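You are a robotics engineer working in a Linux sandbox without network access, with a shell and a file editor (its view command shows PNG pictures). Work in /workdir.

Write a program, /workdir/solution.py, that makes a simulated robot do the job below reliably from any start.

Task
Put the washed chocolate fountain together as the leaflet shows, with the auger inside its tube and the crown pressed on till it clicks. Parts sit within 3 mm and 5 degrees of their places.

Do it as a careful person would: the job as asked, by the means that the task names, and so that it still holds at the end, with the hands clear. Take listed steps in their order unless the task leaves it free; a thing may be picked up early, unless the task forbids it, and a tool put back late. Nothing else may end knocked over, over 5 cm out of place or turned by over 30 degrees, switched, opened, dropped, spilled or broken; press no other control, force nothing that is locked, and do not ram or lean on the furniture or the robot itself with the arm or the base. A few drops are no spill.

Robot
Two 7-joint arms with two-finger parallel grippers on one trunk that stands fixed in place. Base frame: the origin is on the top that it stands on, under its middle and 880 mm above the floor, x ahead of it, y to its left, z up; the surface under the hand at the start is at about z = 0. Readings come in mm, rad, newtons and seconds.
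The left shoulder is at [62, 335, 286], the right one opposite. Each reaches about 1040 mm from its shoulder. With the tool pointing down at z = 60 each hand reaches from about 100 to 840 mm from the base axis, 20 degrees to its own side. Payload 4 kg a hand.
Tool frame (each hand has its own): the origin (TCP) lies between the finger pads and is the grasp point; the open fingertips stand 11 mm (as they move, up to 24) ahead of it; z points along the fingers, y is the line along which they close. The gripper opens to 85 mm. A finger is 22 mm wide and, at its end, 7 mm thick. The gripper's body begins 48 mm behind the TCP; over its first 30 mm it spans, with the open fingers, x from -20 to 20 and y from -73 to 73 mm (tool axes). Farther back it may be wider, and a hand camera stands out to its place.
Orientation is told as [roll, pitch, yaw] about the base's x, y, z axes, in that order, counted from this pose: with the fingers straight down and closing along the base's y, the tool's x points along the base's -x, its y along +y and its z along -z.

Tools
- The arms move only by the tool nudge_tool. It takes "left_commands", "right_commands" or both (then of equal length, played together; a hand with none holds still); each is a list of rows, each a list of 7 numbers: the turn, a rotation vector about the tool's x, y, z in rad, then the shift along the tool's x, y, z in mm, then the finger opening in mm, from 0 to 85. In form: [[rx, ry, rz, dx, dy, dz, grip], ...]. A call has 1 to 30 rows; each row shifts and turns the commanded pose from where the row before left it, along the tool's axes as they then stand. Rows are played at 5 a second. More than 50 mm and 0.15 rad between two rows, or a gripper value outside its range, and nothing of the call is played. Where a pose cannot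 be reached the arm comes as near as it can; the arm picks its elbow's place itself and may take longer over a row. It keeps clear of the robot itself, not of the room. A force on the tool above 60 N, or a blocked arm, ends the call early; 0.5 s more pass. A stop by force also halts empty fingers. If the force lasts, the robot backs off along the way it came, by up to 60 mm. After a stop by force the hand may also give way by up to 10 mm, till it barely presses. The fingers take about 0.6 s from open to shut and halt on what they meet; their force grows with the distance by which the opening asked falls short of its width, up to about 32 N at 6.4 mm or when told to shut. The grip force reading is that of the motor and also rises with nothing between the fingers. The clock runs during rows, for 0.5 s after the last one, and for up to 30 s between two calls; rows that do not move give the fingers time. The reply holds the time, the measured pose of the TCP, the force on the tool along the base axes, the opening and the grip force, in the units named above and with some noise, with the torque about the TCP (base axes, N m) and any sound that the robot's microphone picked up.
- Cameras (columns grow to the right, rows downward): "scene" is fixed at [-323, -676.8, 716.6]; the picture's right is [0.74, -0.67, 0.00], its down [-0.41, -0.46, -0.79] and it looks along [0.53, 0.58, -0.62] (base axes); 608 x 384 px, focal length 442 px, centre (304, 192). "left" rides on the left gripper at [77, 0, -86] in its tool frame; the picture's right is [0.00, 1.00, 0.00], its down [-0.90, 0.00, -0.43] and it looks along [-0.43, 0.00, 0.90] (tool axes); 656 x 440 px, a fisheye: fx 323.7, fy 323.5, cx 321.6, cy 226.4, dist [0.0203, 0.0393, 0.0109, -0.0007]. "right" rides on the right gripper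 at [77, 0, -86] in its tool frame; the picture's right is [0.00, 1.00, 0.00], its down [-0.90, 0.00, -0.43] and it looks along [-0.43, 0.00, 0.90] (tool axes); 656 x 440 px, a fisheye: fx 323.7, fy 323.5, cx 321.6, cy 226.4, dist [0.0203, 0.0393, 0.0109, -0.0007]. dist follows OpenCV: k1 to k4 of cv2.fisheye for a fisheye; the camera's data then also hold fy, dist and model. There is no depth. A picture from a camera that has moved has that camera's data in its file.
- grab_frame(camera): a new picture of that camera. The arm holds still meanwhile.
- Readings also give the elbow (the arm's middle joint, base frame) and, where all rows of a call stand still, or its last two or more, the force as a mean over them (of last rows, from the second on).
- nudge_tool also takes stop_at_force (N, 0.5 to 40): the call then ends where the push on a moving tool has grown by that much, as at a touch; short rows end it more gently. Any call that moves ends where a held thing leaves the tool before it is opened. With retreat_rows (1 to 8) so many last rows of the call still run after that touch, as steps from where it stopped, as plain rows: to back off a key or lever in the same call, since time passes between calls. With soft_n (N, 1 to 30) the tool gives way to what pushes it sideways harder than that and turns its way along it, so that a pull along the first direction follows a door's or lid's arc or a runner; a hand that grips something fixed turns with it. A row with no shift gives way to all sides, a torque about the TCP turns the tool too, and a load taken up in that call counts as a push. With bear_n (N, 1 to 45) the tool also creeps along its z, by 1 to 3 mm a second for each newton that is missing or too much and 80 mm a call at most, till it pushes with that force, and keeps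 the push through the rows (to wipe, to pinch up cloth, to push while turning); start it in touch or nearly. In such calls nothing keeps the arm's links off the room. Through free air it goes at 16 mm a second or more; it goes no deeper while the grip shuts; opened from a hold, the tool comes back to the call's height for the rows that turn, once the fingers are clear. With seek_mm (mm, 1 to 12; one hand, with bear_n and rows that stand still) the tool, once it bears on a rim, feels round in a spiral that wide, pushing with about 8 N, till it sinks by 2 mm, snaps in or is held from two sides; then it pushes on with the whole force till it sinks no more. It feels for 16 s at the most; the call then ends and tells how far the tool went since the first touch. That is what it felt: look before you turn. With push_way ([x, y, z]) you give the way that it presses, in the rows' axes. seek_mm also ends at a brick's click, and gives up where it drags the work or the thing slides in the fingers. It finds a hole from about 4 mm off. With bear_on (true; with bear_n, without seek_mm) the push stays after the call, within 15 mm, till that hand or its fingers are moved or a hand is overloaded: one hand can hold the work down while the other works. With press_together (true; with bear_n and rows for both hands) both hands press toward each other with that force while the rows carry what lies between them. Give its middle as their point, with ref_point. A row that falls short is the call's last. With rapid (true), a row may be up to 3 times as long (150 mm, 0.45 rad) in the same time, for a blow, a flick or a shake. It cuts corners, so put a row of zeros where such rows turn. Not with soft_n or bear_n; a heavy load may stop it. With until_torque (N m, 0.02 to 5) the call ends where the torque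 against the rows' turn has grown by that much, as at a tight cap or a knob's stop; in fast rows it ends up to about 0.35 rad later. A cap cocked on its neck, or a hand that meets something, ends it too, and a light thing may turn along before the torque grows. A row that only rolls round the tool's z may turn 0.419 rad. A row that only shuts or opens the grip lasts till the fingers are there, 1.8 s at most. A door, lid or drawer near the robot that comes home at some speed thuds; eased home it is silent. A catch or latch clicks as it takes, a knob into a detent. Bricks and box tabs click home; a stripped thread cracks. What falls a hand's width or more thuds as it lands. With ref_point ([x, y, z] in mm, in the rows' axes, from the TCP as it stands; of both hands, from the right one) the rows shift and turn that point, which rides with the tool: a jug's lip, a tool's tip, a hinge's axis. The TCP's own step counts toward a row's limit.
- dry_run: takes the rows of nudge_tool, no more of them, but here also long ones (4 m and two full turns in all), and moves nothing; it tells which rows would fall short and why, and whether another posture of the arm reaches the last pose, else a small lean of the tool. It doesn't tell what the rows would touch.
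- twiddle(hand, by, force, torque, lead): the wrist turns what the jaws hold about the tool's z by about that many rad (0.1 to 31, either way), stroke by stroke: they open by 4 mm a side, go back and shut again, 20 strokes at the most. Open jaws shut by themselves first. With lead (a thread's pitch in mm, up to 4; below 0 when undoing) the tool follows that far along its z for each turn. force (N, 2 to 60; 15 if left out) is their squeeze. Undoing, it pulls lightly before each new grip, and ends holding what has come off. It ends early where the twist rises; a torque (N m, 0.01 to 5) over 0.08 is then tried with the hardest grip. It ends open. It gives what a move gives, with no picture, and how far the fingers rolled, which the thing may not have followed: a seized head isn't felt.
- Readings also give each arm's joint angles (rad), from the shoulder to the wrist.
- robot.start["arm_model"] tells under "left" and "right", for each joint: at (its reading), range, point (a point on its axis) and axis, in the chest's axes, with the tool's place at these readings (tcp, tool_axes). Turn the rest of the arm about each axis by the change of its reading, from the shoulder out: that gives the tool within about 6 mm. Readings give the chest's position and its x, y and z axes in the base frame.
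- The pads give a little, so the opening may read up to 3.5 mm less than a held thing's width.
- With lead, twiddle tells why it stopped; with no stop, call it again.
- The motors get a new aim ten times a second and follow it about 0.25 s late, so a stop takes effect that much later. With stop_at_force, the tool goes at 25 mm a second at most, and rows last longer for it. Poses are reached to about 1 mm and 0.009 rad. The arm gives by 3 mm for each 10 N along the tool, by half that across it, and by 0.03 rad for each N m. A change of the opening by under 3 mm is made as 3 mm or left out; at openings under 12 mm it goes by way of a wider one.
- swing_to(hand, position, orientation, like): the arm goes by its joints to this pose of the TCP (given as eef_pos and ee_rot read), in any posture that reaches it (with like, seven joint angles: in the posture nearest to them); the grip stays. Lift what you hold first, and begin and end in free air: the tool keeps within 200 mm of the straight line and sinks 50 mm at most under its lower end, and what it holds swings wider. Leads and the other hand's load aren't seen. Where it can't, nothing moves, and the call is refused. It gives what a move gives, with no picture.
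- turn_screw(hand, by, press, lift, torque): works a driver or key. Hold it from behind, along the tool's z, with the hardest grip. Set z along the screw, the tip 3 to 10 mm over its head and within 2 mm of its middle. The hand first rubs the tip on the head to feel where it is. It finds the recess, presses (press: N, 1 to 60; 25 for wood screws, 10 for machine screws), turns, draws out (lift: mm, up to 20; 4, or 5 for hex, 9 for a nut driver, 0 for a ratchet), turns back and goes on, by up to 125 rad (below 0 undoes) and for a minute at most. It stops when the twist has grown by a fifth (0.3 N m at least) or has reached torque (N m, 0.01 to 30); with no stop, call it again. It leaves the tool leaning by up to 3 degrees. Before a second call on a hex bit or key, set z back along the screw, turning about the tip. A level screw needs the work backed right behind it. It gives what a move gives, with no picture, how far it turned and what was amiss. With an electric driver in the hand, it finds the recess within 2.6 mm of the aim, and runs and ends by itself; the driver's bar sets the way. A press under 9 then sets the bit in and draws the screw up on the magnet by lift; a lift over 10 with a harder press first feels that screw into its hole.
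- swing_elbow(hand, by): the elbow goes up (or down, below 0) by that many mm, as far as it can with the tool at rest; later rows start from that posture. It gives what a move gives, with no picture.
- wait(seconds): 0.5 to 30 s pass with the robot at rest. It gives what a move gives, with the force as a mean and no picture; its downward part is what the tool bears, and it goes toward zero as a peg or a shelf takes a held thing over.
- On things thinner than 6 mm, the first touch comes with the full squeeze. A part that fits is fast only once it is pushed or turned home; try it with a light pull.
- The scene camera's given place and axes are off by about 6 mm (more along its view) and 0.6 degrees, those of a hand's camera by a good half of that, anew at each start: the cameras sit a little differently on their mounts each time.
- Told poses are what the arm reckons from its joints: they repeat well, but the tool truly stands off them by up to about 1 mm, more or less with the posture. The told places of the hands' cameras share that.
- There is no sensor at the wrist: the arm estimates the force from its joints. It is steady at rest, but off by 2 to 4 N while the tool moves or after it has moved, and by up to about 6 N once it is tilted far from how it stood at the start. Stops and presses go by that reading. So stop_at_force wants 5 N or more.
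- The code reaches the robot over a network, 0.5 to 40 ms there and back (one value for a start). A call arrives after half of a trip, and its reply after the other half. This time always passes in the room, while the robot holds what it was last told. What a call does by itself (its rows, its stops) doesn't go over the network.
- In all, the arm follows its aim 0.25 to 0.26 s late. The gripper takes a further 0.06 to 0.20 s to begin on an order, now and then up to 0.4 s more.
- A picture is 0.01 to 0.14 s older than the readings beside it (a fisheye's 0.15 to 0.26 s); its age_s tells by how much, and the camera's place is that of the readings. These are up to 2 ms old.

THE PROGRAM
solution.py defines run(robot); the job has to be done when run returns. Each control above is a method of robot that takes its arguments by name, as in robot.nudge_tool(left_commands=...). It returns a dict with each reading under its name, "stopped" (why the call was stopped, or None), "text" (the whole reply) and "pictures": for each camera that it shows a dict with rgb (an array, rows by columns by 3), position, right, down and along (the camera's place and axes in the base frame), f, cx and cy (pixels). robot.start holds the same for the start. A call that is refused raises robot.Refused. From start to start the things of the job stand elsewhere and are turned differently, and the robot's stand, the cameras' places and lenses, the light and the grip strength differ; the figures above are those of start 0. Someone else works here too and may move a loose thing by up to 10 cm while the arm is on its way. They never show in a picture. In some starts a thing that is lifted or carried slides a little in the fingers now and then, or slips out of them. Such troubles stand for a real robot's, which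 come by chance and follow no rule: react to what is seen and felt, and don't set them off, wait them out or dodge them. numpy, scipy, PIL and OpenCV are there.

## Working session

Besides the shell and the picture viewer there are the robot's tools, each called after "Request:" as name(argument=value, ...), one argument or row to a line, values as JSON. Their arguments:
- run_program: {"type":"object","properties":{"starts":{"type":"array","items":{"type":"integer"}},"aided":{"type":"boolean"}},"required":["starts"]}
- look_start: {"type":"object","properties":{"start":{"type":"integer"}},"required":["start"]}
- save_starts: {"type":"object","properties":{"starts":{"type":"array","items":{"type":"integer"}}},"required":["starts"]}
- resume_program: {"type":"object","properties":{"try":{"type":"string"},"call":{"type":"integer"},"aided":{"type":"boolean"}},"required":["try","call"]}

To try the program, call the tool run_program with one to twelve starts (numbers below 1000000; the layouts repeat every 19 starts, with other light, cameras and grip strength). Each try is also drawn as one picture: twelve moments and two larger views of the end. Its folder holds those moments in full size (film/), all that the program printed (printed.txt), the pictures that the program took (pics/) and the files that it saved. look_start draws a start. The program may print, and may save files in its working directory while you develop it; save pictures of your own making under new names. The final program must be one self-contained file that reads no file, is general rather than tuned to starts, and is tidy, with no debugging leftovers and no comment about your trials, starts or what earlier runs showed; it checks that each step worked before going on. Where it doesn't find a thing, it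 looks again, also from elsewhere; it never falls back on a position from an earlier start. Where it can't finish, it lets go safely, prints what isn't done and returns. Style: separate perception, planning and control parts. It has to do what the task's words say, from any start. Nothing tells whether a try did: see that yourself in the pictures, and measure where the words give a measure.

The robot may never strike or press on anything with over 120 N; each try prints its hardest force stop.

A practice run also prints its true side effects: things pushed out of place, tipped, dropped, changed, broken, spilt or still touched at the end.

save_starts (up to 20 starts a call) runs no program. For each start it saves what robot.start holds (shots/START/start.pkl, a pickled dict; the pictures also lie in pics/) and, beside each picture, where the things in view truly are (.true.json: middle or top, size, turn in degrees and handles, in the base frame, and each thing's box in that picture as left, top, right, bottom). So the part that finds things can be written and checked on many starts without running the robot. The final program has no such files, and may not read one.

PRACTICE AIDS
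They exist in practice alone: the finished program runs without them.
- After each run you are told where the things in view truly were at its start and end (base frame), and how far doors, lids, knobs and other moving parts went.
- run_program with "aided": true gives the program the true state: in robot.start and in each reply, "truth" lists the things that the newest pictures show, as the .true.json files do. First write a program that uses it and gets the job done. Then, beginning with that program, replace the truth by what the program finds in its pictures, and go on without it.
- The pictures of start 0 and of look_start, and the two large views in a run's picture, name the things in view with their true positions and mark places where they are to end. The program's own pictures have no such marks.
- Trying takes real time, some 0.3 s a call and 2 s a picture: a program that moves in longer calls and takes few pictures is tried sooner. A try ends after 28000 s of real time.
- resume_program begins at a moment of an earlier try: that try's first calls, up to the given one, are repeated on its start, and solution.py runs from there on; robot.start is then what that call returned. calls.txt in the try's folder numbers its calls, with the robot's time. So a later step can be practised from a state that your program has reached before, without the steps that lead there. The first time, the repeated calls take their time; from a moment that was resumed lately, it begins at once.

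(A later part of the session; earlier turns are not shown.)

Request:
run_program(
  starts=[8,10,11,12],
  aided=true,
)

```text
start 8: the program ran to its end; ended at 307 s after 146 calls; force stops 0; side effects: thermometer was pushed out of place; thermometer is still touched; picture: runs/016_start8/film.png
truly, at the start (base frame, mm): fountain motor base middle [292.0, 107.0, 40.0], turned -87.0 degrees; fountain bowl middle [346.0, -95.0, 16.0], turned 0.0 degrees; fountain auger middle [243.0, -353.0, 76.0], turned -61.0 degrees; fountain tube middle [366.0, -436.0, 16.0], turned 25.0 degrees; spacer collar middle [275.0, 450.0, 18.0], turned -147.0 degrees; large fountain tier middle [391.0, 518.0, 22.0], turned -77.0 degrees; middle fountain tier middle [391.0, 281.0, 23.0], turned -90.0 degrees; small fountain tier middle [271.0, 366.0, 23.0], turned -90.0 degrees; fountain crown middle [271.0, 261.0, 20.0], turned -90.0 degrees; beaker middle [457.0, -478.0, 55.0], turned -63.0 degrees; highball glass middle [480.0, -590.0, 73.0], turned -90.0 degrees; fountain tier board middle [336.0, 366.0, 4.0], turned -90.0 degrees; fountain peg board middle [282.0, -331.0, 14.0], turned -61.0 degrees; spray bottle trigger middle [633.0, -494.0, 225.0], turned to -0.0 degrees (shut 0.0, open 20.0); probe thermometer middle [327.0, -573.0, 9.0], turned -86.0 degrees; spray bottle middle [620.0, -460.0, 135.0], turned 110.0 degrees
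truly, at the end (base frame, mm): fountain motor base middle [292.0, 107.0, 40.0], turned -87.0 degrees; fountain bowl middle [293.0, 106.0, 71.0], turned 32.0 degrees; fountain auger middle [292.0, 106.0, 127.0], turned 46.0 degrees; fountain tube middle [366.0, -436.0, 16.0], turned 25.0 degrees; spacer collar middle [275.0, 450.0, 18.0], turned -147.0 degrees; large fountain tier middle [391.0, 518.0, 22.0], turned -77.0 degrees; middle fountain tier middle [391.0, 281.0, 23.0], turned -90.0 degrees; small fountain tier middle [271.0, 366.0, 23.0], turned -90.0 degrees; fountain crown middle [271.0, 261.0, 20.0], turned -90.0 degrees; probe thermometer power button middle [329.0, -654.0, 130.0], slid to -0.0 (shut 0.0, open 4.0); probe thermometer middle [324.0, -572.0, 117.0], turned -86.0 degrees; hardness meter power button middle [243.0, -654.0, 22.0], slid to -0.0 (shut 0.0, open 4.0); hardness meter middle [247.0, -573.0, 9.0], turned -93.0 degrees; highball glass middle [480.0, -590.0, 73.0], turned -90.0 degrees; beaker middle [457.0, -478.0, 55.0], turned -63.0 degrees; wiping cloth middle [281.0, -821.0, 1.0], its own corners [[216.0, -706.0, 1.0], [212.0, -926.0, 2.0], [224.0, -932.0, 3.0], [220.0, -712.0, 3.0]], 53% lying open
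truly, parts that move: spray bottle trigger turns from 0 (shut) to 20 (open) degrees: -0 at the start, -0 to -0 on the way, -0 at the end; hardness meter power button slides from 0 (shut) to 4 (open) mm: -0 at the start, -0 to -0 on the way, -0 at the end; probe thermometer power button slides from 0 (shut) to 4 (open) mm: -0 at the start, -0 to -0 on the way, -0 at the end; spoon drawer slides from 0 (shut) to 368 (open) mm: 0 at the start, 0 to 0 on the way, 0 at the end; fork drawer slides from 0 (shut) to 368 (open) mm: 0 at the start, 0 to 0 on the way, 0 at the end
Trouble: the tube is not where it was
Trouble: the tube is not where it was
CRASH KeyError: 'tilt'

start 10: the program ran to its end; ended at 798 s after 438 calls; force stops 0; side effects: none; picture: runs/016_start10/film.png
truly, at the start (base frame, mm): fountain motor base middle [282.0, 34.0, 40.0], turned -97.0 degrees; fountain bowl middle [321.0, -179.0, 16.0], turned 102.0 degrees; fountain auger middle [326.0, -449.0, 76.0], turned -80.0 degrees; fountain tube middle [394.0, -338.0, 71.0], turned -16.0 degrees; spacer collar middle [242.0, 436.0, 17.0], turned 27.0 degrees; large fountain tier middle [380.0, 371.0, 23.0], turned -87.0 degrees; middle fountain tier middle [402.0, 212.0, 23.0], turned -87.0 degrees; small fountain tier middle [277.0, 289.0, 23.0], turned -87.0 degrees; fountain crown middle [278.0, 163.0, 20.0], turned -114.0 degrees; fountain peg board middle [371.0, -441.0, 14.0], turned -80.0 degrees; beaker middle [450.0, -560.0, 55.0], turned -90.0 degrees; small shallow steel pan middle [560.0, -400.0, 33.0], turned -90.0 degrees; spray bottle middle [620.0, -560.0, 135.0], turned 110.0 degrees; highball glass middle [480.0, -690.0, 73.0], turned -90.0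 degrees; probe thermometer middle [327.0, -673.0, 9.0], turned -86.0 degrees; hardness meter middle [247.0, -673.0, 9.0], turned -93.0 degrees
truly, at the end (base frame, mm): fountain motor base middle [282.0, 34.0, 40.0], turned -97.0 degrees; fountain bowl middle [283.0, 34.0, 71.0], turned 166.0 degrees; fountain auger middle [282.0, 34.0, 127.0], turned -118.0 degrees; fountain tube middle [283.0, 33.0, 130.0], turned 22.0 degrees; spacer collar middle [284.0, 33.0, 89.0], turned -97.0 degrees; large fountain tier middle [283.0, 33.0, 114.0], turned -122.0 degrees; middle fountain tier middle [283.0, 33.0, 144.0], turned -115.0 degrees; small fountain tier middle [283.0, 34.0, 174.0], turned -115.0 degrees; fountain crown middle [283.0, 33.0, 203.0], turned -104.0 degrees; hardness meter middle [247.0, -673.0, 9.0], turned -93.0 degrees; hardness meter power button middle [243.0, -754.0, 22.0], slid to -0.0 (shut 0.0, open 4.0); probe thermometer middle [327.0, -673.0, 9.0], turned -86.0 degrees; probe thermometer power button middle [332.0, -754.0, 22.0], slid to -0.0 (shut 0.0, open 4.0); beaker middle [450.0, -560.0, 55.0], turned -90.0 degrees; highball glass middle [480.0, -690.0, 73.0], turned -90.0 degrees; fountain peg board middle [371.0, -441.0, 14.0], turned -80.0 degrees
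truly, parts that move: hardness meter power button slides from 0 (shut) to 4 (open) mm: -0 at the start, -0 to -0 on the way, -0 at the end; probe thermometer power button slides from 0 (shut) to 4 (open) mm: -0 at the start, -0 to -0 on the way, -0 at the end; spray bottle trigger turns from 0 (shut) to 20 (open) degrees: -0 at the start, -0 to -0 on the way, -0 at the end; spoon drawer slides from 0 (shut) to 368 (open) mm: 0 at the start, 0 to 0 on the way, 0 at the end; fork drawer slides from 0 (shut) to 368 (open) mm: 0 at the start, 0 to 0 on the way, 0 at the end
Trouble: the auger is not where it was
Trouble: the auger is not where it was
Trouble: the auger is not where it was
Trouble: the auger is not where it was
Trouble: the auger is not where it was
Trouble: the auger is not where it was
Trouble: the auger is not where it was
Trouble: the auger is not where it was
Trouble: the auger is not where it was
Trouble: the small tier is not where it was
The fountain is put together.

start 11: the program ran to its end; ended at 489 s after 213 calls; force stops 0; side effects: none; picture: runs/016_start11/film.png
truly, at the start (base frame, mm): fountain motor base middle [289.0, 15.0, 40.0], turned -95.0 degrees; fountain bowl middle [278.0, -168.0, 16.0], turned 86.0 degrees; fountain auger middle [302.0, -410.0, 76.0], turned -76.0 degrees; fountain tube middle [363.0, -534.0, 16.0], turned 12.0 degrees; spacer collar middle [225.0, 380.0, 17.0], turned -4.0 degrees; large fountain tier middle [382.0, 374.0, 23.0], turned -88.0 degrees; middle fountain tier middle [372.0, 186.0, 23.0], turned 179.0 degrees; small fountain tier middle [278.0, 295.0, 23.0], turned -88.0 degrees; fountain crown middle [243.0, 186.0, 20.0], turned -34.0 degrees; coffee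 cup middle [518.0, -47.0, 33.0], turned -148.0 degrees; cutlery pot middle [625.0, -40.0, 65.0], turned -90.0 degrees; soup bowl middle [575.0, -195.0, 28.0], turned 64.0 degrees; fountain tier board middle [343.0, 297.0, 4.0], turned -88.0 degrees; chocolate fountain leaflet middle [574.0, 285.0, 133.0], turned -90.0 degrees; fountain peg board middle [345.0, -399.0, 14.0], turned -76.0 degrees
truly, at the end (base frame, mm): fountain motor base middle [289.0, 15.0, 40.0], turned -95.0 degrees; fountain bowl middle [288.0, 14.0, 71.0], turned 165.0 degrees; fountain auger middle [302.0, -410.0, 76.0], turned -76.0 degrees; fountain tube middle [363.0, -534.0, 16.0], turned 12.0 degrees; spacer collar middle [225.0, 380.0, 17.0], turned -4.0 degrees; small fountain tier middle [278.0, 295.0, 23.0], turned -88.0 degrees; fountain crown middle [243.0, 186.0, 20.0], turned -34.0 degrees; hardness meter middle [247.0, -673.0, 9.0], turned -93.0 degrees; hardness meter power button middle [243.0, -754.0, 22.0], slid to -0.0 (shut 0.0, open 4.0); probe thermometer middle [327.0, -673.0, 9.0], turned -86.0 degrees; probe thermometer power button middle [332.0, -754.0, 22.0], slid to -0.0 (shut 0.0, open 4.0); beaker middle [450.0, -560.0, 55.0], turned -90.0 degrees; highball glass middle [480.0, -690.0, 73.0], turned -90.0 degrees; fountain peg board middle [345.0, -399.0, 14.0], turned -76.0 degrees; spray bottle trigger middle [633.0, -594.0, 225.0], turned to -0.0 degrees (shut 0.0, open 20.0); wiping cloth middle [281.0, -921.0, 1.0], its own corners [[216.0, -806.0, 1.0], [212.0, -1026.0, 2.0], [224.0, -1032.0, 3.0], [220.0, -812.0, 3.0]], 53% lying open
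truly, parts that move: spray bottle trigger turns from 0 (shut) to 20 (open) degrees: -0 at the start, -0 to -0 on the way, -0 at the end; hardness meter power button slides from 0 (shut) to 4 (open) mm: -0 at the start, -0 to -0 on the way, -0 at the end; probe thermometer power button slides from 0 (shut) to 4 (open) mm: -0 at the start, -0 to -0 on the way, -0 at the end; fork drawer slides from 0 (shut) to 368 (open) mm: 0 at the start, 0 to 0 on the way, 0 at the end
Trouble: the auger is not where it was
Trouble: the auger is not where it was
Trouble: the auger is not where it was
Trouble: the auger is not where it was
Trouble: the auger is not where it was
Trouble: the auger is not where it was
Trouble: the tube is not where it was
Trouble: neither hand can take the auger
Trouble: the auger is not where it was
Trouble: the auger is not where it was
Not done: the auger is not fitted; the tube is not fitted; the spacer collar is not fitted; the large tier is not fitted; the middle tier is not fitted; the small tier is not fitted; the crown is not fitted; the crown has not clicked home

start 12: the program ran to its end; ended at 928 s after 409 calls; force stops 0; side effects: none; picture: runs/016_start12/film.png
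truly, at the start (base frame, mm): fountain motor base middle [285.0, 17.0, 40.0], turned 97.0 degrees; fountain bowl middle [267.0, -180.0, 16.0], turned 77.0 degrees; fountain auger middle [273.0, -385.0, 76.0], turned -83.0 degrees; fountain tube middle [250.0, -229.0, 39.0], turned 18.0 degrees; spacer collar middle [258.0, 418.0, 18.0], turned -94.0 degrees; large fountain tier middle [388.0, 394.0, 23.0], turned -7.0 degrees; middle fountain tier middle [373.0, 214.0, 23.0], turned -94.0 degrees; small fountain tier middle [260.0, 307.0, 23.0], turned -94.0 degrees; fountain crown middle [261.0, 181.0, 20.0], turned 10.0 degrees; beaker middle [450.0, -560.0, 55.0], turned -90.0 degrees; fountain peg board middle [318.0, -380.0, 14.0], turned -83.0 degrees; small shallow steel pan middle [560.0, -400.0, 33.0], turned -90.0 degrees; spray bottle middle [620.0, -560.0, 135.0], turned 110.0 degrees; highball glass middle [480.0, -690.0, 73.0], turned -90.0 degrees; chocolate fountain leaflet middle [580.0, 287.0, 133.0], turned -89.0 degrees; probe thermometer middle [327.0, -673.0, 9.0], turned -86.0 degrees
truly, at the end (base frame, mm): fountain motor base middle [285.0, 17.0, 40.0], turned 97.0 degrees; fountain bowl middle [285.0, 17.0, 71.0], turned 166.0 degrees; fountain auger middle [256.0, -143.0, 11.0], turned 34.0 degrees; fountain tube middle [336.0, -479.0, 71.0], turned -24.0 degrees; spacer collar middle [258.0, 418.0, 18.0], turned -94.0 degrees; large fountain tier middle [388.0, 394.0, 23.0], turned -7.0 degrees; middle fountain tier middle [373.0, 214.0, 23.0], turned -94.0 degrees; small fountain tier middle [260.0, 307.0, 23.0], turned -94.0 degrees; fountain crown middle [261.0, 181.0, 20.0], turned 10.0 degrees; hardness meter middle [247.0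, -673.0, 9.0], turned -93.0 degrees; hardness meter power button middle [243.0, -754.0, 22.0], slid to -0.0 (shut 0.0, open 4.0); probe thermometer middle [327.0, -673.0, 9.0], turned -86.0 degrees; probe thermometer power button middle [332.0, -754.0, 22.0], slid to -0.0 (shut 0.0, open 4.0); beaker middle [450.0, -560.0, 55.0], turned -90.0 degrees; highball glass middle [480.0, -690.0, 73.0], turned -90.0 degrees; fountain peg board middle [318.0, -380.0, 14.0], turned -83.0 degrees
truly, parts that move: hardness meter power button slides from 0 (shut) to 4 (open) mm: -0 at the start, -0 to -0 on the way, -0 at the end; probe thermometer power button slides from 0 (shut) to 4 (open) mm: -0 at the start, -0 to -0 on the way, -0 at the end; spray bottle trigger turns from 0 (shut) to 20 (open) degrees: -0 at the start, -0 to -0 on the way, -0 at the end; fork drawer slides from 0 (shut) to 368 (open) mm: 0 at the start, 0 to 0 on the way, 0 at the end; spoon drawer slides from 0 (shut) to 368 (open) mm: 0 at the start, 0 to 0 on the way, 0 at the end
Trouble: the auger slipped out of the right hand
Trouble: the auger is not where it was
Trouble: neither hand can take the auger
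Trouble: the auger was not found
Trouble: neither hand can take the auger
Trouble: neither hand can take the auger
Trouble: neither hand can take the auger
Trouble: neither hand can take the auger
Trouble: neither hand can take the auger
Trouble: the auger is not where it was
Trouble: neither hand can take the auger
Not done: the auger is not fitted; the tube is not fitted; the spacer collar is not fitted; the large tier is not fitted; the middle tier is not fitted; the small tier is not fitted; the crown is not fitted; the crown has not clicked home
```

```bash
cd /workdir; grep -v -E " shot | swing | travel " runs/016_start8/log.txt | grep -E "tub|TROUBLE|SEARCH|spots|MOVED|still|gripp" | cut -c1-300; echo; grep -v -E " swing | travel " runs/016_start11/log.txt | sed -n '/PICK auger/,$p' | head -40 | cut -c1-260
```

```text
55 candidates <tub 0.43 [365.0,-437.9,16.3] t90.0 err[-1.0,-1.9,0.3] T90> <tub 0.38 [247.2,-639.8,38.9] t77.3 err[-118.8,-203.8,22.9] T90> <tub 0.30 [246.6,-657.7,38.4] t64.5 err[-119.4,-221.7,22.4] T90>
94   closer <tub 0.30 [372.5,-430.1,37.0] t75.9 err[6.5,5.9,21.0] T90>
104   closer <tub 0.30 [372.5,-430.1,37.0] t75.9 err[6.5,5.9,21.0] T90> <tub 0.38 [242.5,-639.0,12.3] t98.2 err[-123.5,-203.0,-3.7] T90>
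132 way up <tub 0.38 [242.5,-639.0,12.3] t81.8 err[-123.5,-203.0,-3.7] T90> [-0.0,-1.0,0.1]
143 still 0.67 of 0.66
145 still 0.60 of 0.64
150 gripped 41.20 [0.0,1.2,1.5] [-0.2,0.1,-0.6]
180 still 0.43 of 0.41
182 still 0.54 of 0.52
187 gripped 14.10 [0.6,-1.3,1.5] [0.8,0.4,-0.1]
212 spots 16.30 [290.0,-165.0,0.0] [335.0,-195.0,0.0] [290.0,-225.0,0.0] [290.0,-420.0,0.0]
212 spots 65.00 [170.0,-420.0,0.0] [200.0,-465.0,0.0]
225 PICK tube right cost 3.56 lean 1.05 depth 36 toward [0.3,-0.1,-1.0]
226 seen <tub 0.22 [241.6,-642.3,13.0] t83.1 err[-124.4,-206.3,-3.0] T90> [-0.9,-3.2,0.7]
226 TROUBLE the tube is not where it was
227 SEARCH tube <tub 0.38 [242.5,-639.0,12.3] t81.8 err[-123.5,-203.0,-3.7] T90>
235 candidates <tub 0.55 [244.4,-642.9,38.3] t80.3 err[-121.6,-206.9,22.3] T90> <tub 0.38 [332.3,-638.6,11.7] t88.7 err[-33.7,-202.6,-4.3] T90> <tub 0.36 [329.3,-603.0,16.3] t90.0 err[-36.7,-167.0,0.3] T90>
242 spots 16.30 [290.0,-195.0,0.0] [290.0,-90.0,0.0] [260.0,-240.0,0.0] [320.0,-150.0,0.0]
242 spots 65.00 [305.0,-105.0,0.0]
250 PICK tube right cost 3.32 lean 1.05 depth 36 toward [0.5,-0.2,-0.9]
251 seen <tub 0.03 [241.7,-646.1,37.8] t82.4 err[-124.3,-210.1,21.8] T90> [-2.7,-3.2,-0.5]
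251 TROUBLE the tube is not where it was
252 SEARCH tube <tub 0.55 [244.4,-642.9,38.3] t80.3 err[-121.6,-206.9,22.3] T90>
260 candidates <tub 0.41 [243.7,-642.2,16.3] t90.0 err[-122.3,-206.2,0.3] T90> <tub 0.35 [242.5,-658.6,16.3] t90.0 err[-123.5,-222.6,0.3] T90> <tub 0.32 [327.2,-645.2,37.3] t76.6 err[-38.8,-209.2,21.3] T90>
271   closer <tub 0.40 [245.0,-639.8,16.3] t90.0 err[-121.0,-203.8,0.3] T90>
283   closer <tub 0.40 [245.0,-639.8,16.3] t90.0 err[-121.0,-203.8,0.3] T90> <tub 0.51 [327.5,-604.9,17.0] t85.8 err[-38.5,-168.9,1.0] T90>
289 spots 16.30 [290.0,-195.0,0.0] [290.0,-90.0,0.0] [260.0,-240.0,0.0] [320.0,-150.0,0.0]
289 spots 65.00 [305.0,-105.0,0.0]
297 PICK tube right cost 5.68 lean 1.05 depth 64 toward [0.3,0.1,-1.0]
298 seen <tub 0.33 [325.8,-608.1,16.3] t90.0 err[-40.2,-172.1,0.3] T90> [-1.7,-3.2,-0.7]
298 still 0.33 of 0.33
299 seen <tub 0.32 [325.7,-608.4,16.3] t90.0 err[-40.3,-172.4,0.3] T90> [-0.1,-0.2,-0.0]
299 still 0.31 of 0.32
305 gripped 35.90 [0.2,-1.0,0.9] [-0.1,0.2,-0.5]
    if o and norm(np.array(o['centre'])-t['centre'])>4 and not _held.get(t['name']): note('  MOVED',t['name'],o['centre'],t['centre'],'T',o['tilt'],t['tilt'])

140 PICK auger right cost 3.05 lean 0.40 depth 15 toward [0.7,0.8,0.0]
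141   ! ['taken']
141   shot 17 right wall 224
141 seen <aug 0.16 [302.0,-414.6,75.5] t0.0 err[0.0,-4.6,-0.5]> [0.3,-3.9,-0.2]
141 TROUBLE the auger is not where it was
141 SEARCH auger <aug 0.52 [301.7,-410.7,75.7] t0.1 err[-0.3,-0.7,-0.3]>
146   ! ['taken']
146   shot 18 right wall 230
150   ! ['taken']
150   shot 19 right wall 237
150 candidates <aug 0.33 [300.9,-409.6,77.2] t1.3 err[-1.1,0.4,1.2]> <aug 0.26 [389.1,-385.4,67.8] t4.2 err[87.1,24.6,-8.2]> <aug 0.24 [324.1,-373.1,31.1] t75.2 err[22.1,36.9,-44.9]>
156   ! ['taken']
156   shot 20 right wall 247
161   ! ['taken']
161   shot 21 right wall 253
161   closer <aug 0.46 [301.0,-410.2,75.5] t0.1 err[-1.0,-0.2,-0.5]>
168   ! ['taken']
168   shot 22 right wall 263
174   ! ['taken']
174   shot 23 right wall 271
174   closer <aug 0.46 [301.0,-410.2,75.5] t0.1 err[-1.0,-0.2,-0.5]> <aug 0.39 [351.3,-364.8,11.8] t90.0 err[49.3,45.2,-64.2]>
179 PICK auger right cost 2.51 lean 0.40 depth 15 toward [0.6,0.8,0.0]
179   ! ['taken']
179   shot 24 right wall 279
179 seen <aug 0.15 [297.1,-410.3,75.5] t0.0 err[-4.9,-0.3,-0.5]> [-3.9,-0.1,0.0]
179 TROUBLE the auger is not where it was
179 SEARCH auger <aug 0.46 [301.0,-410.2,75.5] t0.1 err[-1.0,-0.2,-0.5]>
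184   ! ['taken']
184   shot 25 right wall 286
188   ! ['taken']
188   shot 26 right wall 291
188 candidates <aug 0.30 [300.6,-409.8,76.5] t1.5 err[-1.4,0.2,0.5]> <aug 0.24 [388.8,-383.8,67.8] t5.3 err[86.8,26.2,-8.2]> <aug 0.23 [323.8,-372.9,31.0] t74.1 err[21.8,37.1,-45.0]>
195   ! ['taken']
195   shot 27 right wall 305
200   ! ['taken']
200   shot 28 right wall 313
200   closer <aug 0.50 [301.2,-410.0,75.5] t0.1 err[-0.8,-0.0,-0.5]>
204 PICK auger right cost 2.45 lean 0.40 depth 15 toward [0.7,0.7,0.0]
204   ! ['taken']
204   shot 29 right wall 320
```

```bash
cd /workdir; grep -v -E " swing " runs/016_start12/log.txt | sed -n '/PICK auger/,$p' | head -48 | cut -c1-280; grep -E "PICK|seen|still|MOVED" runs/016_start10/log.txt | sed -n '/PICK auger/,$p' | grep -A2 -E "PICK (aug|small)|MOVED"| cut -c1-150 | head -24
```

```text
186 PICK auger right cost 2.03 lean 0.20 depth 15 toward [0.0,-1.0,-0.0]
186   ! ['taken']
186   shot 22 right wall 302
186 seen <aug 0.44 [272.9,-387.3,75.5] t0.1 err[-0.1,-2.3,-0.5]> [-0.5,-1.3,-0.1]
186 still 0.46 of 0.44
188   ! ['taken']
188   shot 23 right wall 306
188 seen <aug 0.53 [273.0,-387.4,75.5] t0.0 err[-0.0,-2.4,-0.5]> [0.1,-0.2,-0.0]
188 still 0.51 of 0.53
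191 feel [-0.0,-6.5,-34.0] -> [-0.6,-6.3,-34.4] F [-1.1,0.2,-0.1] False
191 at grip [-0.3,0.6,0.4]
192 gripped 13.50 [-1.5,0.4,-0.4] [-0.6,0.2,0.2]
195   ! ['taken']
195   shot 24 right wall 319
195 load <aug 0.52 [272.3,-388.5,240.5] t0.2 err[-0.7,-2.5,0.5]> change [0.2,-0.2,0.5] [0.3,0.0,0.1]
195 CARRY aside [-48.9,0.0,-10.3] [0.4]
197   ! ['heard: thud', 'stopped in row 5 (right hand): the held thing left the tool; the commanded pose is now the measured one']
197   travel trouble the auger slipped out of the right hand 51 from [0.1,-0.2,0.1,2.0,0.2,1.3,-1.7]
197 TROUBLE the auger slipped out of the right hand
199 SEARCH auger <aug 0.52 [214.1,-254.7,246.5] t12.8 err[-41.9,-111.7,235.5] T90>
201   travel right #0 0.37 rad 2.0s tcp [196.6,-237.0,292.5] q [0.4,-0.3,-0.5,2.2,0.2,1.3,-1.8] qerr 0.12
201   ! ['taken']
201   shot 25 right wall 330
205   travel right #0 1.24 rad 4.1s tcp [192.1,-267.1,292.5] q [1.1,-0.8,0.2,2.4,0.3,1.2,-0.5] qerr 0.12
205   ! ['taken']
205   shot 26 right wall 337
205 candidates <aug 0.32 [256.9,-144.6,11.9] t90.0 err[0.9,-1.6,0.9] T90> <aug 0.27 [303.3,-404.8,31.5] t73.1 err[47.3,-261.8,20.5] T90> <aug 0.18 [362.6,-377.0,75.5] t0.0 err[106.6,-234.0,64.5] T90>
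211   travel right #0 1.09 rad 5.7s tcp [243.0,-129.8,210.2] q [0.8,0.0,-0.0,2.2,0.0,0.9,-1.6] qerr 0.05
211   ! ['taken']
211   shot 27 right wall 345
215   travel right #0 1.64 rad 4.2s tcp [241.2,-159.5,209.8] q [0.7,-0.0,-0.0,2.2,0.0,0.9,0.0] qerr 0.06
215   ! ['taken']
215   shot 28 right wall 352
215   closer <aug 0.33 [256.1,-144.4,11.9] t90.0 err[0.1,-1.4,0.9] T90>
219   travel right #0 1.08 rad 4.5s tcp [321.7,-424.9,206.0] q [0.3,-0.1,0.3,2.4,0.5,0.6,-1.1] qerr 0.35
219   ! ['taken']
219   shot 29 right wall 358
224   travel right #0 1.81 rad 4.9s tcp [323.0,-384.6,205.1] q [1.1,-0.5,1.3,2.3,0.3,0.8,0.8] qerr 0.15
224   ! ['taken']
224   shot 30 right wall 365
224   closer <aug 0.33 [256.1,-144.4,11.9] t90.0 err[0.1,-1.4,0.9] T90> <aug 0.34 [330.0,-345.9,9.3] t82.2 err[74.0,-202.9,-1.7] T90>
228   travel right #0 0.43 rad 3.3s tcp [273.8,-305.5,292.7] q [1.2,-0.6,0.9,2.2,0.2,1.2,0.9] qerr 0.11
228   ! ['taken']
228   shot 31 right wall 371
228 spots 11.90 [230.0,-240.0,0.0] [290.0,-255.0,0.0] [305.0,-150.0,0.0] [230.0,-180.0,0.0]
228 spots 65.00 [200.0,-210.0,0.0] [170.0,-165.0,0.0]
232   travel right #0 0.46 rad 3.9s tcp [214.8,-609.0,290.8] q [0.9,-0.6,1.3,1.9,0.6,1.4,0.9] qerr 0.03
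246   travel left #0 2.27 rad 12.6s tcp [234.0,-283.6,204.1] q [1.0,0.6,-0.6,1.6,0.9,0.6,0.9] qerr 0.01
141 PICK auger right cost 3.83 lean 0.40 depth 15 toward [1.0,0.3,0.0]
141 seen <aug 0.14 [326.9,-449.1,75.5] t0.0 err[0.9,-0.1,-0.5]> [-0.5,0.2,-0.1]
169 PICK auger right cost 3.55 lean 0.40 depth 15 toward [1.0,0.3,0.0]
170 seen <aug 0.15 [322.9,-447.3,75.5] t0.0 err[-3.1,1.7,-0.5]> [-4.0,1.7,0.0]
210 PICK auger right cost 3.73 lean 0.40 depth 15 toward [0.9,0.4,0.0]
210 seen <aug 0.13 [323.1,-447.0,75.5] t0.0 err[-2.9,2.0,-0.5]> [-3.4,2.1,-0.0]
237 PICK auger right cost 3.85 lean 0.40 depth 15 toward [0.9,0.4,0.0]
238 seen <aug 0.13 [323.0,-447.7,75.5] t0.0 err[-3.0,1.3,-0.5]> [-3.9,1.3,0.0]
265 PICK auger right cost 3.78 lean 0.40 depth 15 toward [0.9,0.4,0.0]
265 seen <aug 0.16 [323.3,-446.9,75.5] t0.0 err[-2.7,2.1,-0.5]> [-3.6,2.2,0.0]
306 PICK auger right cost 3.72 lean 0.40 depth 15 toward [1.0,0.3,0.0]
307 seen <aug 0.16 [322.9,-447.5,75.5] t0.0 err[-3.1,1.5,-0.5]> [-4.1,1.7,0.0]
335 PICK auger right cost 3.58 lean 0.40 depth 15 toward [0.9,0.3,0.0]
336 seen <aug 0.14 [322.7,-447.2,75.5] t0.0 err[-3.3,1.8,-0.5]> [-4.0,1.9,0.0]
364 PICK auger right cost 3.66 lean 0.40 depth 15 toward [0.9,0.3,-0.0]
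365 seen <aug 0.14 [323.1,-447.1,75.5] t0.0 err[-2.9,1.9,-0.5]> [-4.0,2.1,0.0]
392 PICK auger right cost 3.73 lean 0.40 depth 15 toward [0.9,0.4,0.0]
393 seen <aug 0.13 [323.0,-447.2,75.5] t0.0 err[-3.0,1.8,-0.5]> [-3.9,1.8,0.0]
433 PICK auger right cost 3.77 lean 0.85 depth 15 toward [0.4,0.9,0.0]
434 seen <aug 0.54 [326.4,-448.8,75.5] t0.0 err[0.4,0.2,-0.5]> [-0.2,0.1,-0.0]
434 still 0.54 of 0.54
--
687 PICK small tier left cost 0.85 lean 0.60 depth 9.50 toward [0.1,1.0,-0.0]
688 seen <sma 0.73 [277.0,290.2,25.2] t0.1 err[-0.0,1.2,2.2]> [-0.9,0.0,2.2]
```

```bash
cd /workdir && ls && wc -l src/*.py dev/*.py && cat build.sh && nproc && free -g
```

```text
build.sh
dev
lib.py
mont.py
pics
runs
shots
solution.py
src
start0
truth.py
v
    90 src/00_head.py
   136 src/10_shapes.py
    40 src/11_kit.py
   191 src/20_camera.py
   207 src/30_find.py
   271 src/40_kin.py
    35 src/45_plan.py
   188 src/46_transfer.py
    54 src/50_scene.py
   172 src/60_hand.py
    60 src/62_arms.py
   177 src/64_scout.py
   287 src/70_job.py
    72 dev/base.py
    22 dev/cam.py
    14 dev/crop.py
    14 dev/d8.py
    60 dev/dbg.py
    20 dev/dims.py
    13 dev/e1.py
    26 dev/e2.py
    34 dev/e3.py
    18 dev/e4.py
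    24 dev/e5.py
    26 dev/e6.py
    17 dev/e7.py
    16 dev/e8.py
     4 dev/ed.py
    55 dev/joint.py
    40 dev/kin0.py
    32 dev/mkres.py
   599 dev/p1.py
   187 dev/p2.py
    83 dev/p3.py
     4 dev/p4.py
     9 dev/p5.py
    10 dev/p6.py
    17 dev/p7.py
    34 dev/res.py
    43 dev/scan.py
    12 dev/slides.py
    19 dev/t_load.py
    14 dev/t_still.py
    16 dev/tbeak.py
    25 dev/tdet.py
    16 dev/tdet2.py
    28 dev/tplan.py
    18 dev/tplan2.py
    24 dev/tplan3.py
    42 dev/util.py
     6 dev/v1.py
    13 dev/v2.py
  3634 total
#!/bin/sh
# lib.py: all with notes; solution.py: debug build, or with "final" the clean one
cd /workdir; cat src/*.py > lib.py
if [ "$1" = final ]; then grep -v '#dbg$' lib.py > solution.py; else cat lib.py dev/dbg.py $1 > solution.py; fi
printf '\ndef note(*a): pass\n' >> lib.py
2
               total        used        free      shared  buff/cache   available
Mem:               3           0           3           0           0           3
Swap:              0           0           0
```

```bash
cd /workdir && cat src/00_head.py src/10_shapes.py src/11_kit.py
```

```text
"""Put a chocolate fountain together with two arms.

The leaflet's order: bowl on the motor base, auger on the drive pin, tube over the auger, then
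spacer collar, large, middle and small tier over the tube, and the crown pressed on its top.

Every part is a body of revolution.  Its pose is found by fitting its outline to the edges in the
hand cameras' pictures.  All lengths are in mm, angles in rad, places in the robot's base frame.
"""
import itertools
import time
from collections import Counter
from contextlib import suppress
from dataclasses import dataclass, field, replace
from functools import partial

import cv2
import numpy as np
from scipy.sparse.csgraph import dijkstra
from scipy.spatial.transform import Rotation

# ======================================================================================
# Geometry
# ======================================================================================

UP = np.array([0.0, 0.0, 1.0])
TOOL_DOWN = np.diag([-1.0, 1.0, -1.0])      # the tool's axes at roll = pitch = yaw = 0


def norm(v):
    return np.sqrt(np.sum(np.square(v), axis=-1))


def unit(v):
    return v / np.maximum(norm(v), 1e-9)[..., None]


def angle_between(a, b):
    return np.arccos(np.clip(np.sum(a * b, axis=-1), -1.0, 1.0))


def turn(vector):
    """Rotation matrices for rotation vectors of any batch shape."""
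    vector = np.asarray(vector, float)
    return Rotation.from_rotvec(vector.reshape(-1, 3)).as_matrix().reshape(vector.shape + (3,))


def turn_vector(matrix):
    """Rotation vectors for rotation matrices of any batch shape."""
    return Rotation.from_matrix(matrix.reshape(-1, 3, 3)).as_rotvec().reshape(matrix.shape[:-1])


def transposed(matrix):
    return np.swapaxes(matrix, -1, -2)


def apply(matrix, vector):
    return (matrix @ vector[..., None])[..., 0]


def basis(axis):
    """A frame (columns) whose z is the given axis."""
    x, y, z = map(float, axis)
    sign = 1.0 if z >= 0 else -1.0
    a = -1 / (sign + z)
    return np.array([[1 + sign * x * x * a, x * y * a, x],
                     [sign * x * y * a, sign + y * y * a, y],
                     [-sign * x, -y, z]])


def shortest_turn(a, b):
    """The least rotation that takes direction a to direction b."""
    return turn(unit(np.cross(a, b)) * angle_between(a, b)[..., None])


def heading(azimuth):
    azimuth = np.asarray(azimuth, float)
    return np.stack([np.cos(azimuth), np.sin(azimuth), np.zeros_like(azimuth)], axis=-1)


def tool_axes(toward, up, lean):
    """Tool frame that points against `up`, leant by `lean` to `toward`, the camera's side."""
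    c, s = np.cos(lean)[..., None], np.sin(lean)[..., None]
    x, z = toward * c + up * s, toward * s - up * c
    return np.stack([x, np.cross(z, x), z], axis=-1)


def fingertip(opening):
    """How far the fingertips stand ahead of the TCP; the fingers swing on 57 mm links."""
    return np.sqrt(57.15 ** 2 - (np.asarray(opening) / 2 - 5.3) ** 2) - 33.0


# ======================================================================================
# The parts
# ======================================================================================

UNSEEN, ROUND, SHARP = 0, 1, 2      # how a corner of a section shows in a picture


class Shape:
    """A body of revolution, given by its section: (radius, height, look), counter-clockwise."""

    CELL, BORDER = 0.25, 12.0

    def __init__(self, name, section, **traits):
        self.name, self.sketches = name, {}
        self.ends_alike, self.blind_leans, self.slides, self.slack = False, (), (0, 4, 8, 12), 3.0
        self.__dict__.update(traits)
        table = np.array(section, float)
        self.corners, self.looks = table[:, :2], table[:, 2].astype(int)
        self.sides = np.roll(self.corners, -1, axis=0) - self.corners
        self.normals = unit(self.sides[:, ::-1] * [1, -1])
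        self.radius, self.height = self.corners.max(axis=0)
        size = np.ceil([(self.height + 2 * self.BORDER) / self.CELL,
                        (self.radius + self.BORDER) / self.CELL]).astype(int)
        solid = np.zeros(size, np.uint8)
        outline = np.round((self.corners + [0, self.BORDER]) / self.CELL).astype(np.int32)
        cv2.fillPoly(solid, [outline], 1)
        self.field = self.CELL * (cv2.distanceTransform(1 - solid, cv2.DIST_L2, 5)
                                  - cv2.distanceTransform(solid, cv2.DIST_L2, 5))

    def distance(self, r, z):
        """Signed distance from the body, at radius r and height z of its own frame."""
        inner_r = np.minimum(r, self.radius + self.BORDER - 1)
        inner_z = np.clip(z, 1 - self.BORDER, self.height + self.BORDER - 1)
        near = self.field[((inner_z + self.BORDER) / self.CELL + 0.5).astype(int),
                          (inner_r / self.CELL + 0.5).astype(int)]
        beyond = np.hypot(np.maximum(r - self.radius, 0), np.maximum(np.maximum(-z, z - self.height), 0))
        return np.where((r == inner_r) & (z == inner_z), near,
                        np.maximum(beyond, np.hypot(near, np.hypot(r - inner_r, z - inner_z))))

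    def hides(self, points, eye):
        """Whether the body lies between each point and the eye (all in its own frame)."""
        way = unit(eye - points)
        travelled = np.full(len(points), 0.8)
        hidden = np.zeros(len(points), bool)
        for _ in range(36):
            p = points + way * travelled[:, None]
            gap = self.distance(np.hypot(p[:, 0], p[:, 1]), p[:, 2])
            hidden |= gap < -0.55
            travelled += np.maximum(gap, 0.7 + 0.03 * travelled)
        return hidden

    def edges(self, eye, spacing):
        """Points and tangents of the edges that the eye sees, and the corner that each is of."""
        eye_r, eye_azimuth = np.hypot(eye[0], eye[1]), np.arctan2(eye[1], eye[0])
        points, tangents, labels = [], [], []
        for i in np.flatnonzero(self.looks):
            r, z = self.corners[i]
            azimuth = np.linspace(0, 2 * np.pi, int(np.clip(6.3 * r / spacing, 12, 110)), endpoint=False)
            out = eye_r * np.cos(azimuth - eye_azimuth) - r
            before, after = (n[0] * out + n[1] * (eye[2] - z) > 0 for n in self.normals[[i - 1, i]])
            azimuth = azimuth[before | after if self.looks[i] == SHARP else before != after]
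            points.append(r * heading(azimuth) + z * UP)
            tangents.append(heading(azimuth + np.pi / 2))
            labels.append(np.full(len(azimuth), i))
        for i in np.flatnonzero((self.normals[:, 0] > 0.5) & (norm(self.sides) > 5)):
            (r, z), (n_r, n_z) = self.corners[i], self.normals[i]
            cosine = (r - n_z * (eye[2] - z) / n_r) / max(eye_r, 1e-6)
            if abs(cosine) >= 1:
                continue
            seen_length = norm(self.sides[i]) * eye_r / norm(eye - z * UP)
            count = max(1, int(seen_length / spacing))
            line = self.corners[i] + ((np.arange(count) + 0.5) / count)[:, None] * self.sides[i]
            for out in heading(eye_azimuth + np.arccos(cosine) * np.array([1, -1])):
                points.append(line[:, :1] * out + line[:, 1:] * UP)
                tangents.append(np.tile(unit(self.sides[i, 0] * out + self.sides[i, 1] * UP), (count, 1)))
                labels.append(np.full(count, len(self.corners) + i))
        points, tangents, labels = map(np.concatenate, (points, tangents, labels))
        seen = ~self.hides(points, eye)
        return points[seen], tangents[seen], labels[seen]

    def sketch(self, eye):
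        """Some 40 edge points and tangents for about this eye, kept for use in a search."""
        offset = eye - self.height / 2 * UP
        key = round(float(angle_between(unit(offset), UP)) / 0.1), round(4 * np.log(norm(offset)))
        if key not in self.sketches:
            like = np.exp(key[1] / 4) * np.array([np.sin(0.1 * key[0]), 0, np.cos(0.1 * key[0])])
            points, tangents, _ = self.edges(like + self.height / 2 * UP, 2.0)
            self.sketches[key] = np.array([points, tangents])[:, np.linspace(0, len(points) - 1, 44).astype(int)]
        c, s = unit(eye[:2] + 1e-6)
        return self.sketches[key] @ np.array([[c, s, 0], [-s, c, 0], [0, 0, 1]])


@dataclass
class Body:
    """A part at a pose: the middle of its foot and its axis."""
    shape: Shape
    foot: np.ndarray
    axis: np.ndarray = field(default_factory=UP.copy)
    score: float = 0.0

    def at(self, height):
        return self.foot + self.axis * height

    @property
    def middle(self):
        return self.at(self.shape.height / 2)

    @property
    def top(self):
        return self.at(self.shape.height)

    @property
    def tilt(self):
        return float(angle_between(self.axis, UP))

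    def local(self, points):
        return (points - self.foot) @ basis(self.axis)

    def distance(self, points):
        offset = points - self.foot
        z = offset @ self.axis
        return self.shape.distance(np.sqrt(np.maximum(np.sum(offset * offset, axis=-1) - z * z, 0)), z)

    def moved(self, rotation, shift):
        return replace(self, foot=rotation @ self.foot + shift, axis=rotation @ self.axis)

    def shifted(self, shift):
        return replace(self, foot=self.foot + shift)

    def flipped(self):
        return replace(self, foot=self.top, axis=-self.axis)

    def in_tool(self, tcp, tool):
        return self.moved(tool.T, -tcp @ tool)



def tier(name, seat, dome):
    """A tier: a dome, given from its rim inward, under the hub that it is gripped by."""
    hub = [(21.2, 18.5, SHARP), (21, 29.8, SHARP), (17.3, 29.5, SHARP)]
    return Shape(name, [(17.3, 0, UNSEEN), *dome, *hub], seat=seat, guide=TUBE, entry=201, width=42,
                 depths=(9.5,), lean=0.6)


# seat: height of the part's foot in the fountain.  guide: the part whose axis it is lined up with.
# entry: height at which it meets the fountain.  width, depths: across what, and how far down from
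# its top, the fingers take it.  lean: the best angle between the hand and its axis; blind_leans:
# those at which the camera cannot see how it is held.  slides: how far down in the fingers a picture
# is searched for it.  slack: how far above its seat it may seem to stop and yet be home.
BASE = Shape("motor base", [(0, 0, UNSEEN), (70, 0, UNSEEN), (70, 1.5, ROUND), (64.2, 49, ROUND), (62.4, 52, ROUND),
                            (58.8, 55, ROUND), (8.8, 55, SHARP), (8.8, 59.3, SHARP), (3.9, 60, UNSEEN),
                            (3.9, 79, SHARP), (0, 80, UNSEEN)], seat=0)
BOWL = Shape("bowl", [(9, 0, UNSEEN), (52, 0, UNSEEN), (78.5, 18, UNSEEN), (83.8, 31, UNSEEN), (82, 32.3, SHARP),
                      (76.3, 20.2, SHARP), (51.2, 4, SHARP), (21.1, 4, SHARP), (21.1, 23.4, SHARP),
                      (17.3, 23.4, SHARP), (17.3, 4, UNSEEN), (9, 4, SHARP)],
             seat=55, guide=BASE, entry=80, width=42, depths=(25,), lean=0.2)
AUGER = Shape("auger", [(0, 0, UNSEEN), (11.7, 0, SHARP), (11.7, 20, UNSEEN), (11.9, 22, UNSEEN), (11.9, 114, UNSEEN),
                        (7.1, 117, UNSEEN), (7.1, 135, SHARP), (0, 135, UNSEEN)],
              seat=60, guide=BOWL, entry=80, width=14, depths=(15,), lean=0.1, blind_leans=(0.6,),
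              slides=(0,), slack=9.0)
TUBE = Shape("tube", [(13.2, 0, SHARP), (16.3, 0, SHARP), (16.3, 142, SHARP), (13.2, 142, SHARP)],
             seat=59, guide=BOWL, entry=195, width=32, depths=(36, 64), lean=0.3, ends_alike=True)
COLLAR = Shape("spacer collar", [(17.2, 0.5, SHARP), (21.2, 0, SHARP), (21, 19.6, SHARP), (17.5, 19.6, SHARP)],
               seat=79, guide=TUBE, entry=201, width=42, depths=(11,), lean=0.95, ends_alike=True)
LARGE = tier("large tier", 99, [(60, 0, UNSEEN), (60, 1, SHARP), (55.6, 8.8, SHARP), (40, 17, ROUND)])
MIDDLE = tier("middle tier", 129, [(48, 0, UNSEEN), (47.9, 1, SHARP), (45, 8.5, SHARP), (35.7, 16, ROUND)])
SMALL = tier("small tier", 159, [(35.6, 0, UNSEEN), (35.5, 1, SHARP), (34.3, 8, ROUND), (29.4, 16, SHARP)])
CROWN = Shape("crown", [(17, 0, UNSEEN), (21.1, 0, SHARP), (20.5, 12, UNSEEN), (25, 20, UNSEEN), (25, 22.4, SHARP),
                        (23, 22.7, SHARP), (13, 13.2, SHARP), (13, 10, UNSEEN), (17, 10, UNSEEN)],
              seat=191, guide=TUBE, entry=201, width=50, depths=(16,), lean=0.2, slack=5.0)
BEAKER = Shape("beaker", [(0, 0, UNSEEN), (39, 0, SHARP), (45, 110, SHARP), (43, 110, UNSEEN), (37, 3, UNSEEN),
                          (0, 3, UNSEEN)])
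LYING = Shape("lying part", [(0, 0, UNSEEN), (73, 0, UNSEEN), (73, 33, UNSEEN), (0, 33, UNSEEN)], width=32)
SNAG = Shape("something", [(0, 0, UNSEEN), (5, 0, UNSEEN), (5, 10, UNSEEN), (0, 10, UNSEEN)])
ORDER = (BOWL, AUGER, TUBE, COLLAR, LARGE, MIDDLE, SMALL, CROWN)
```

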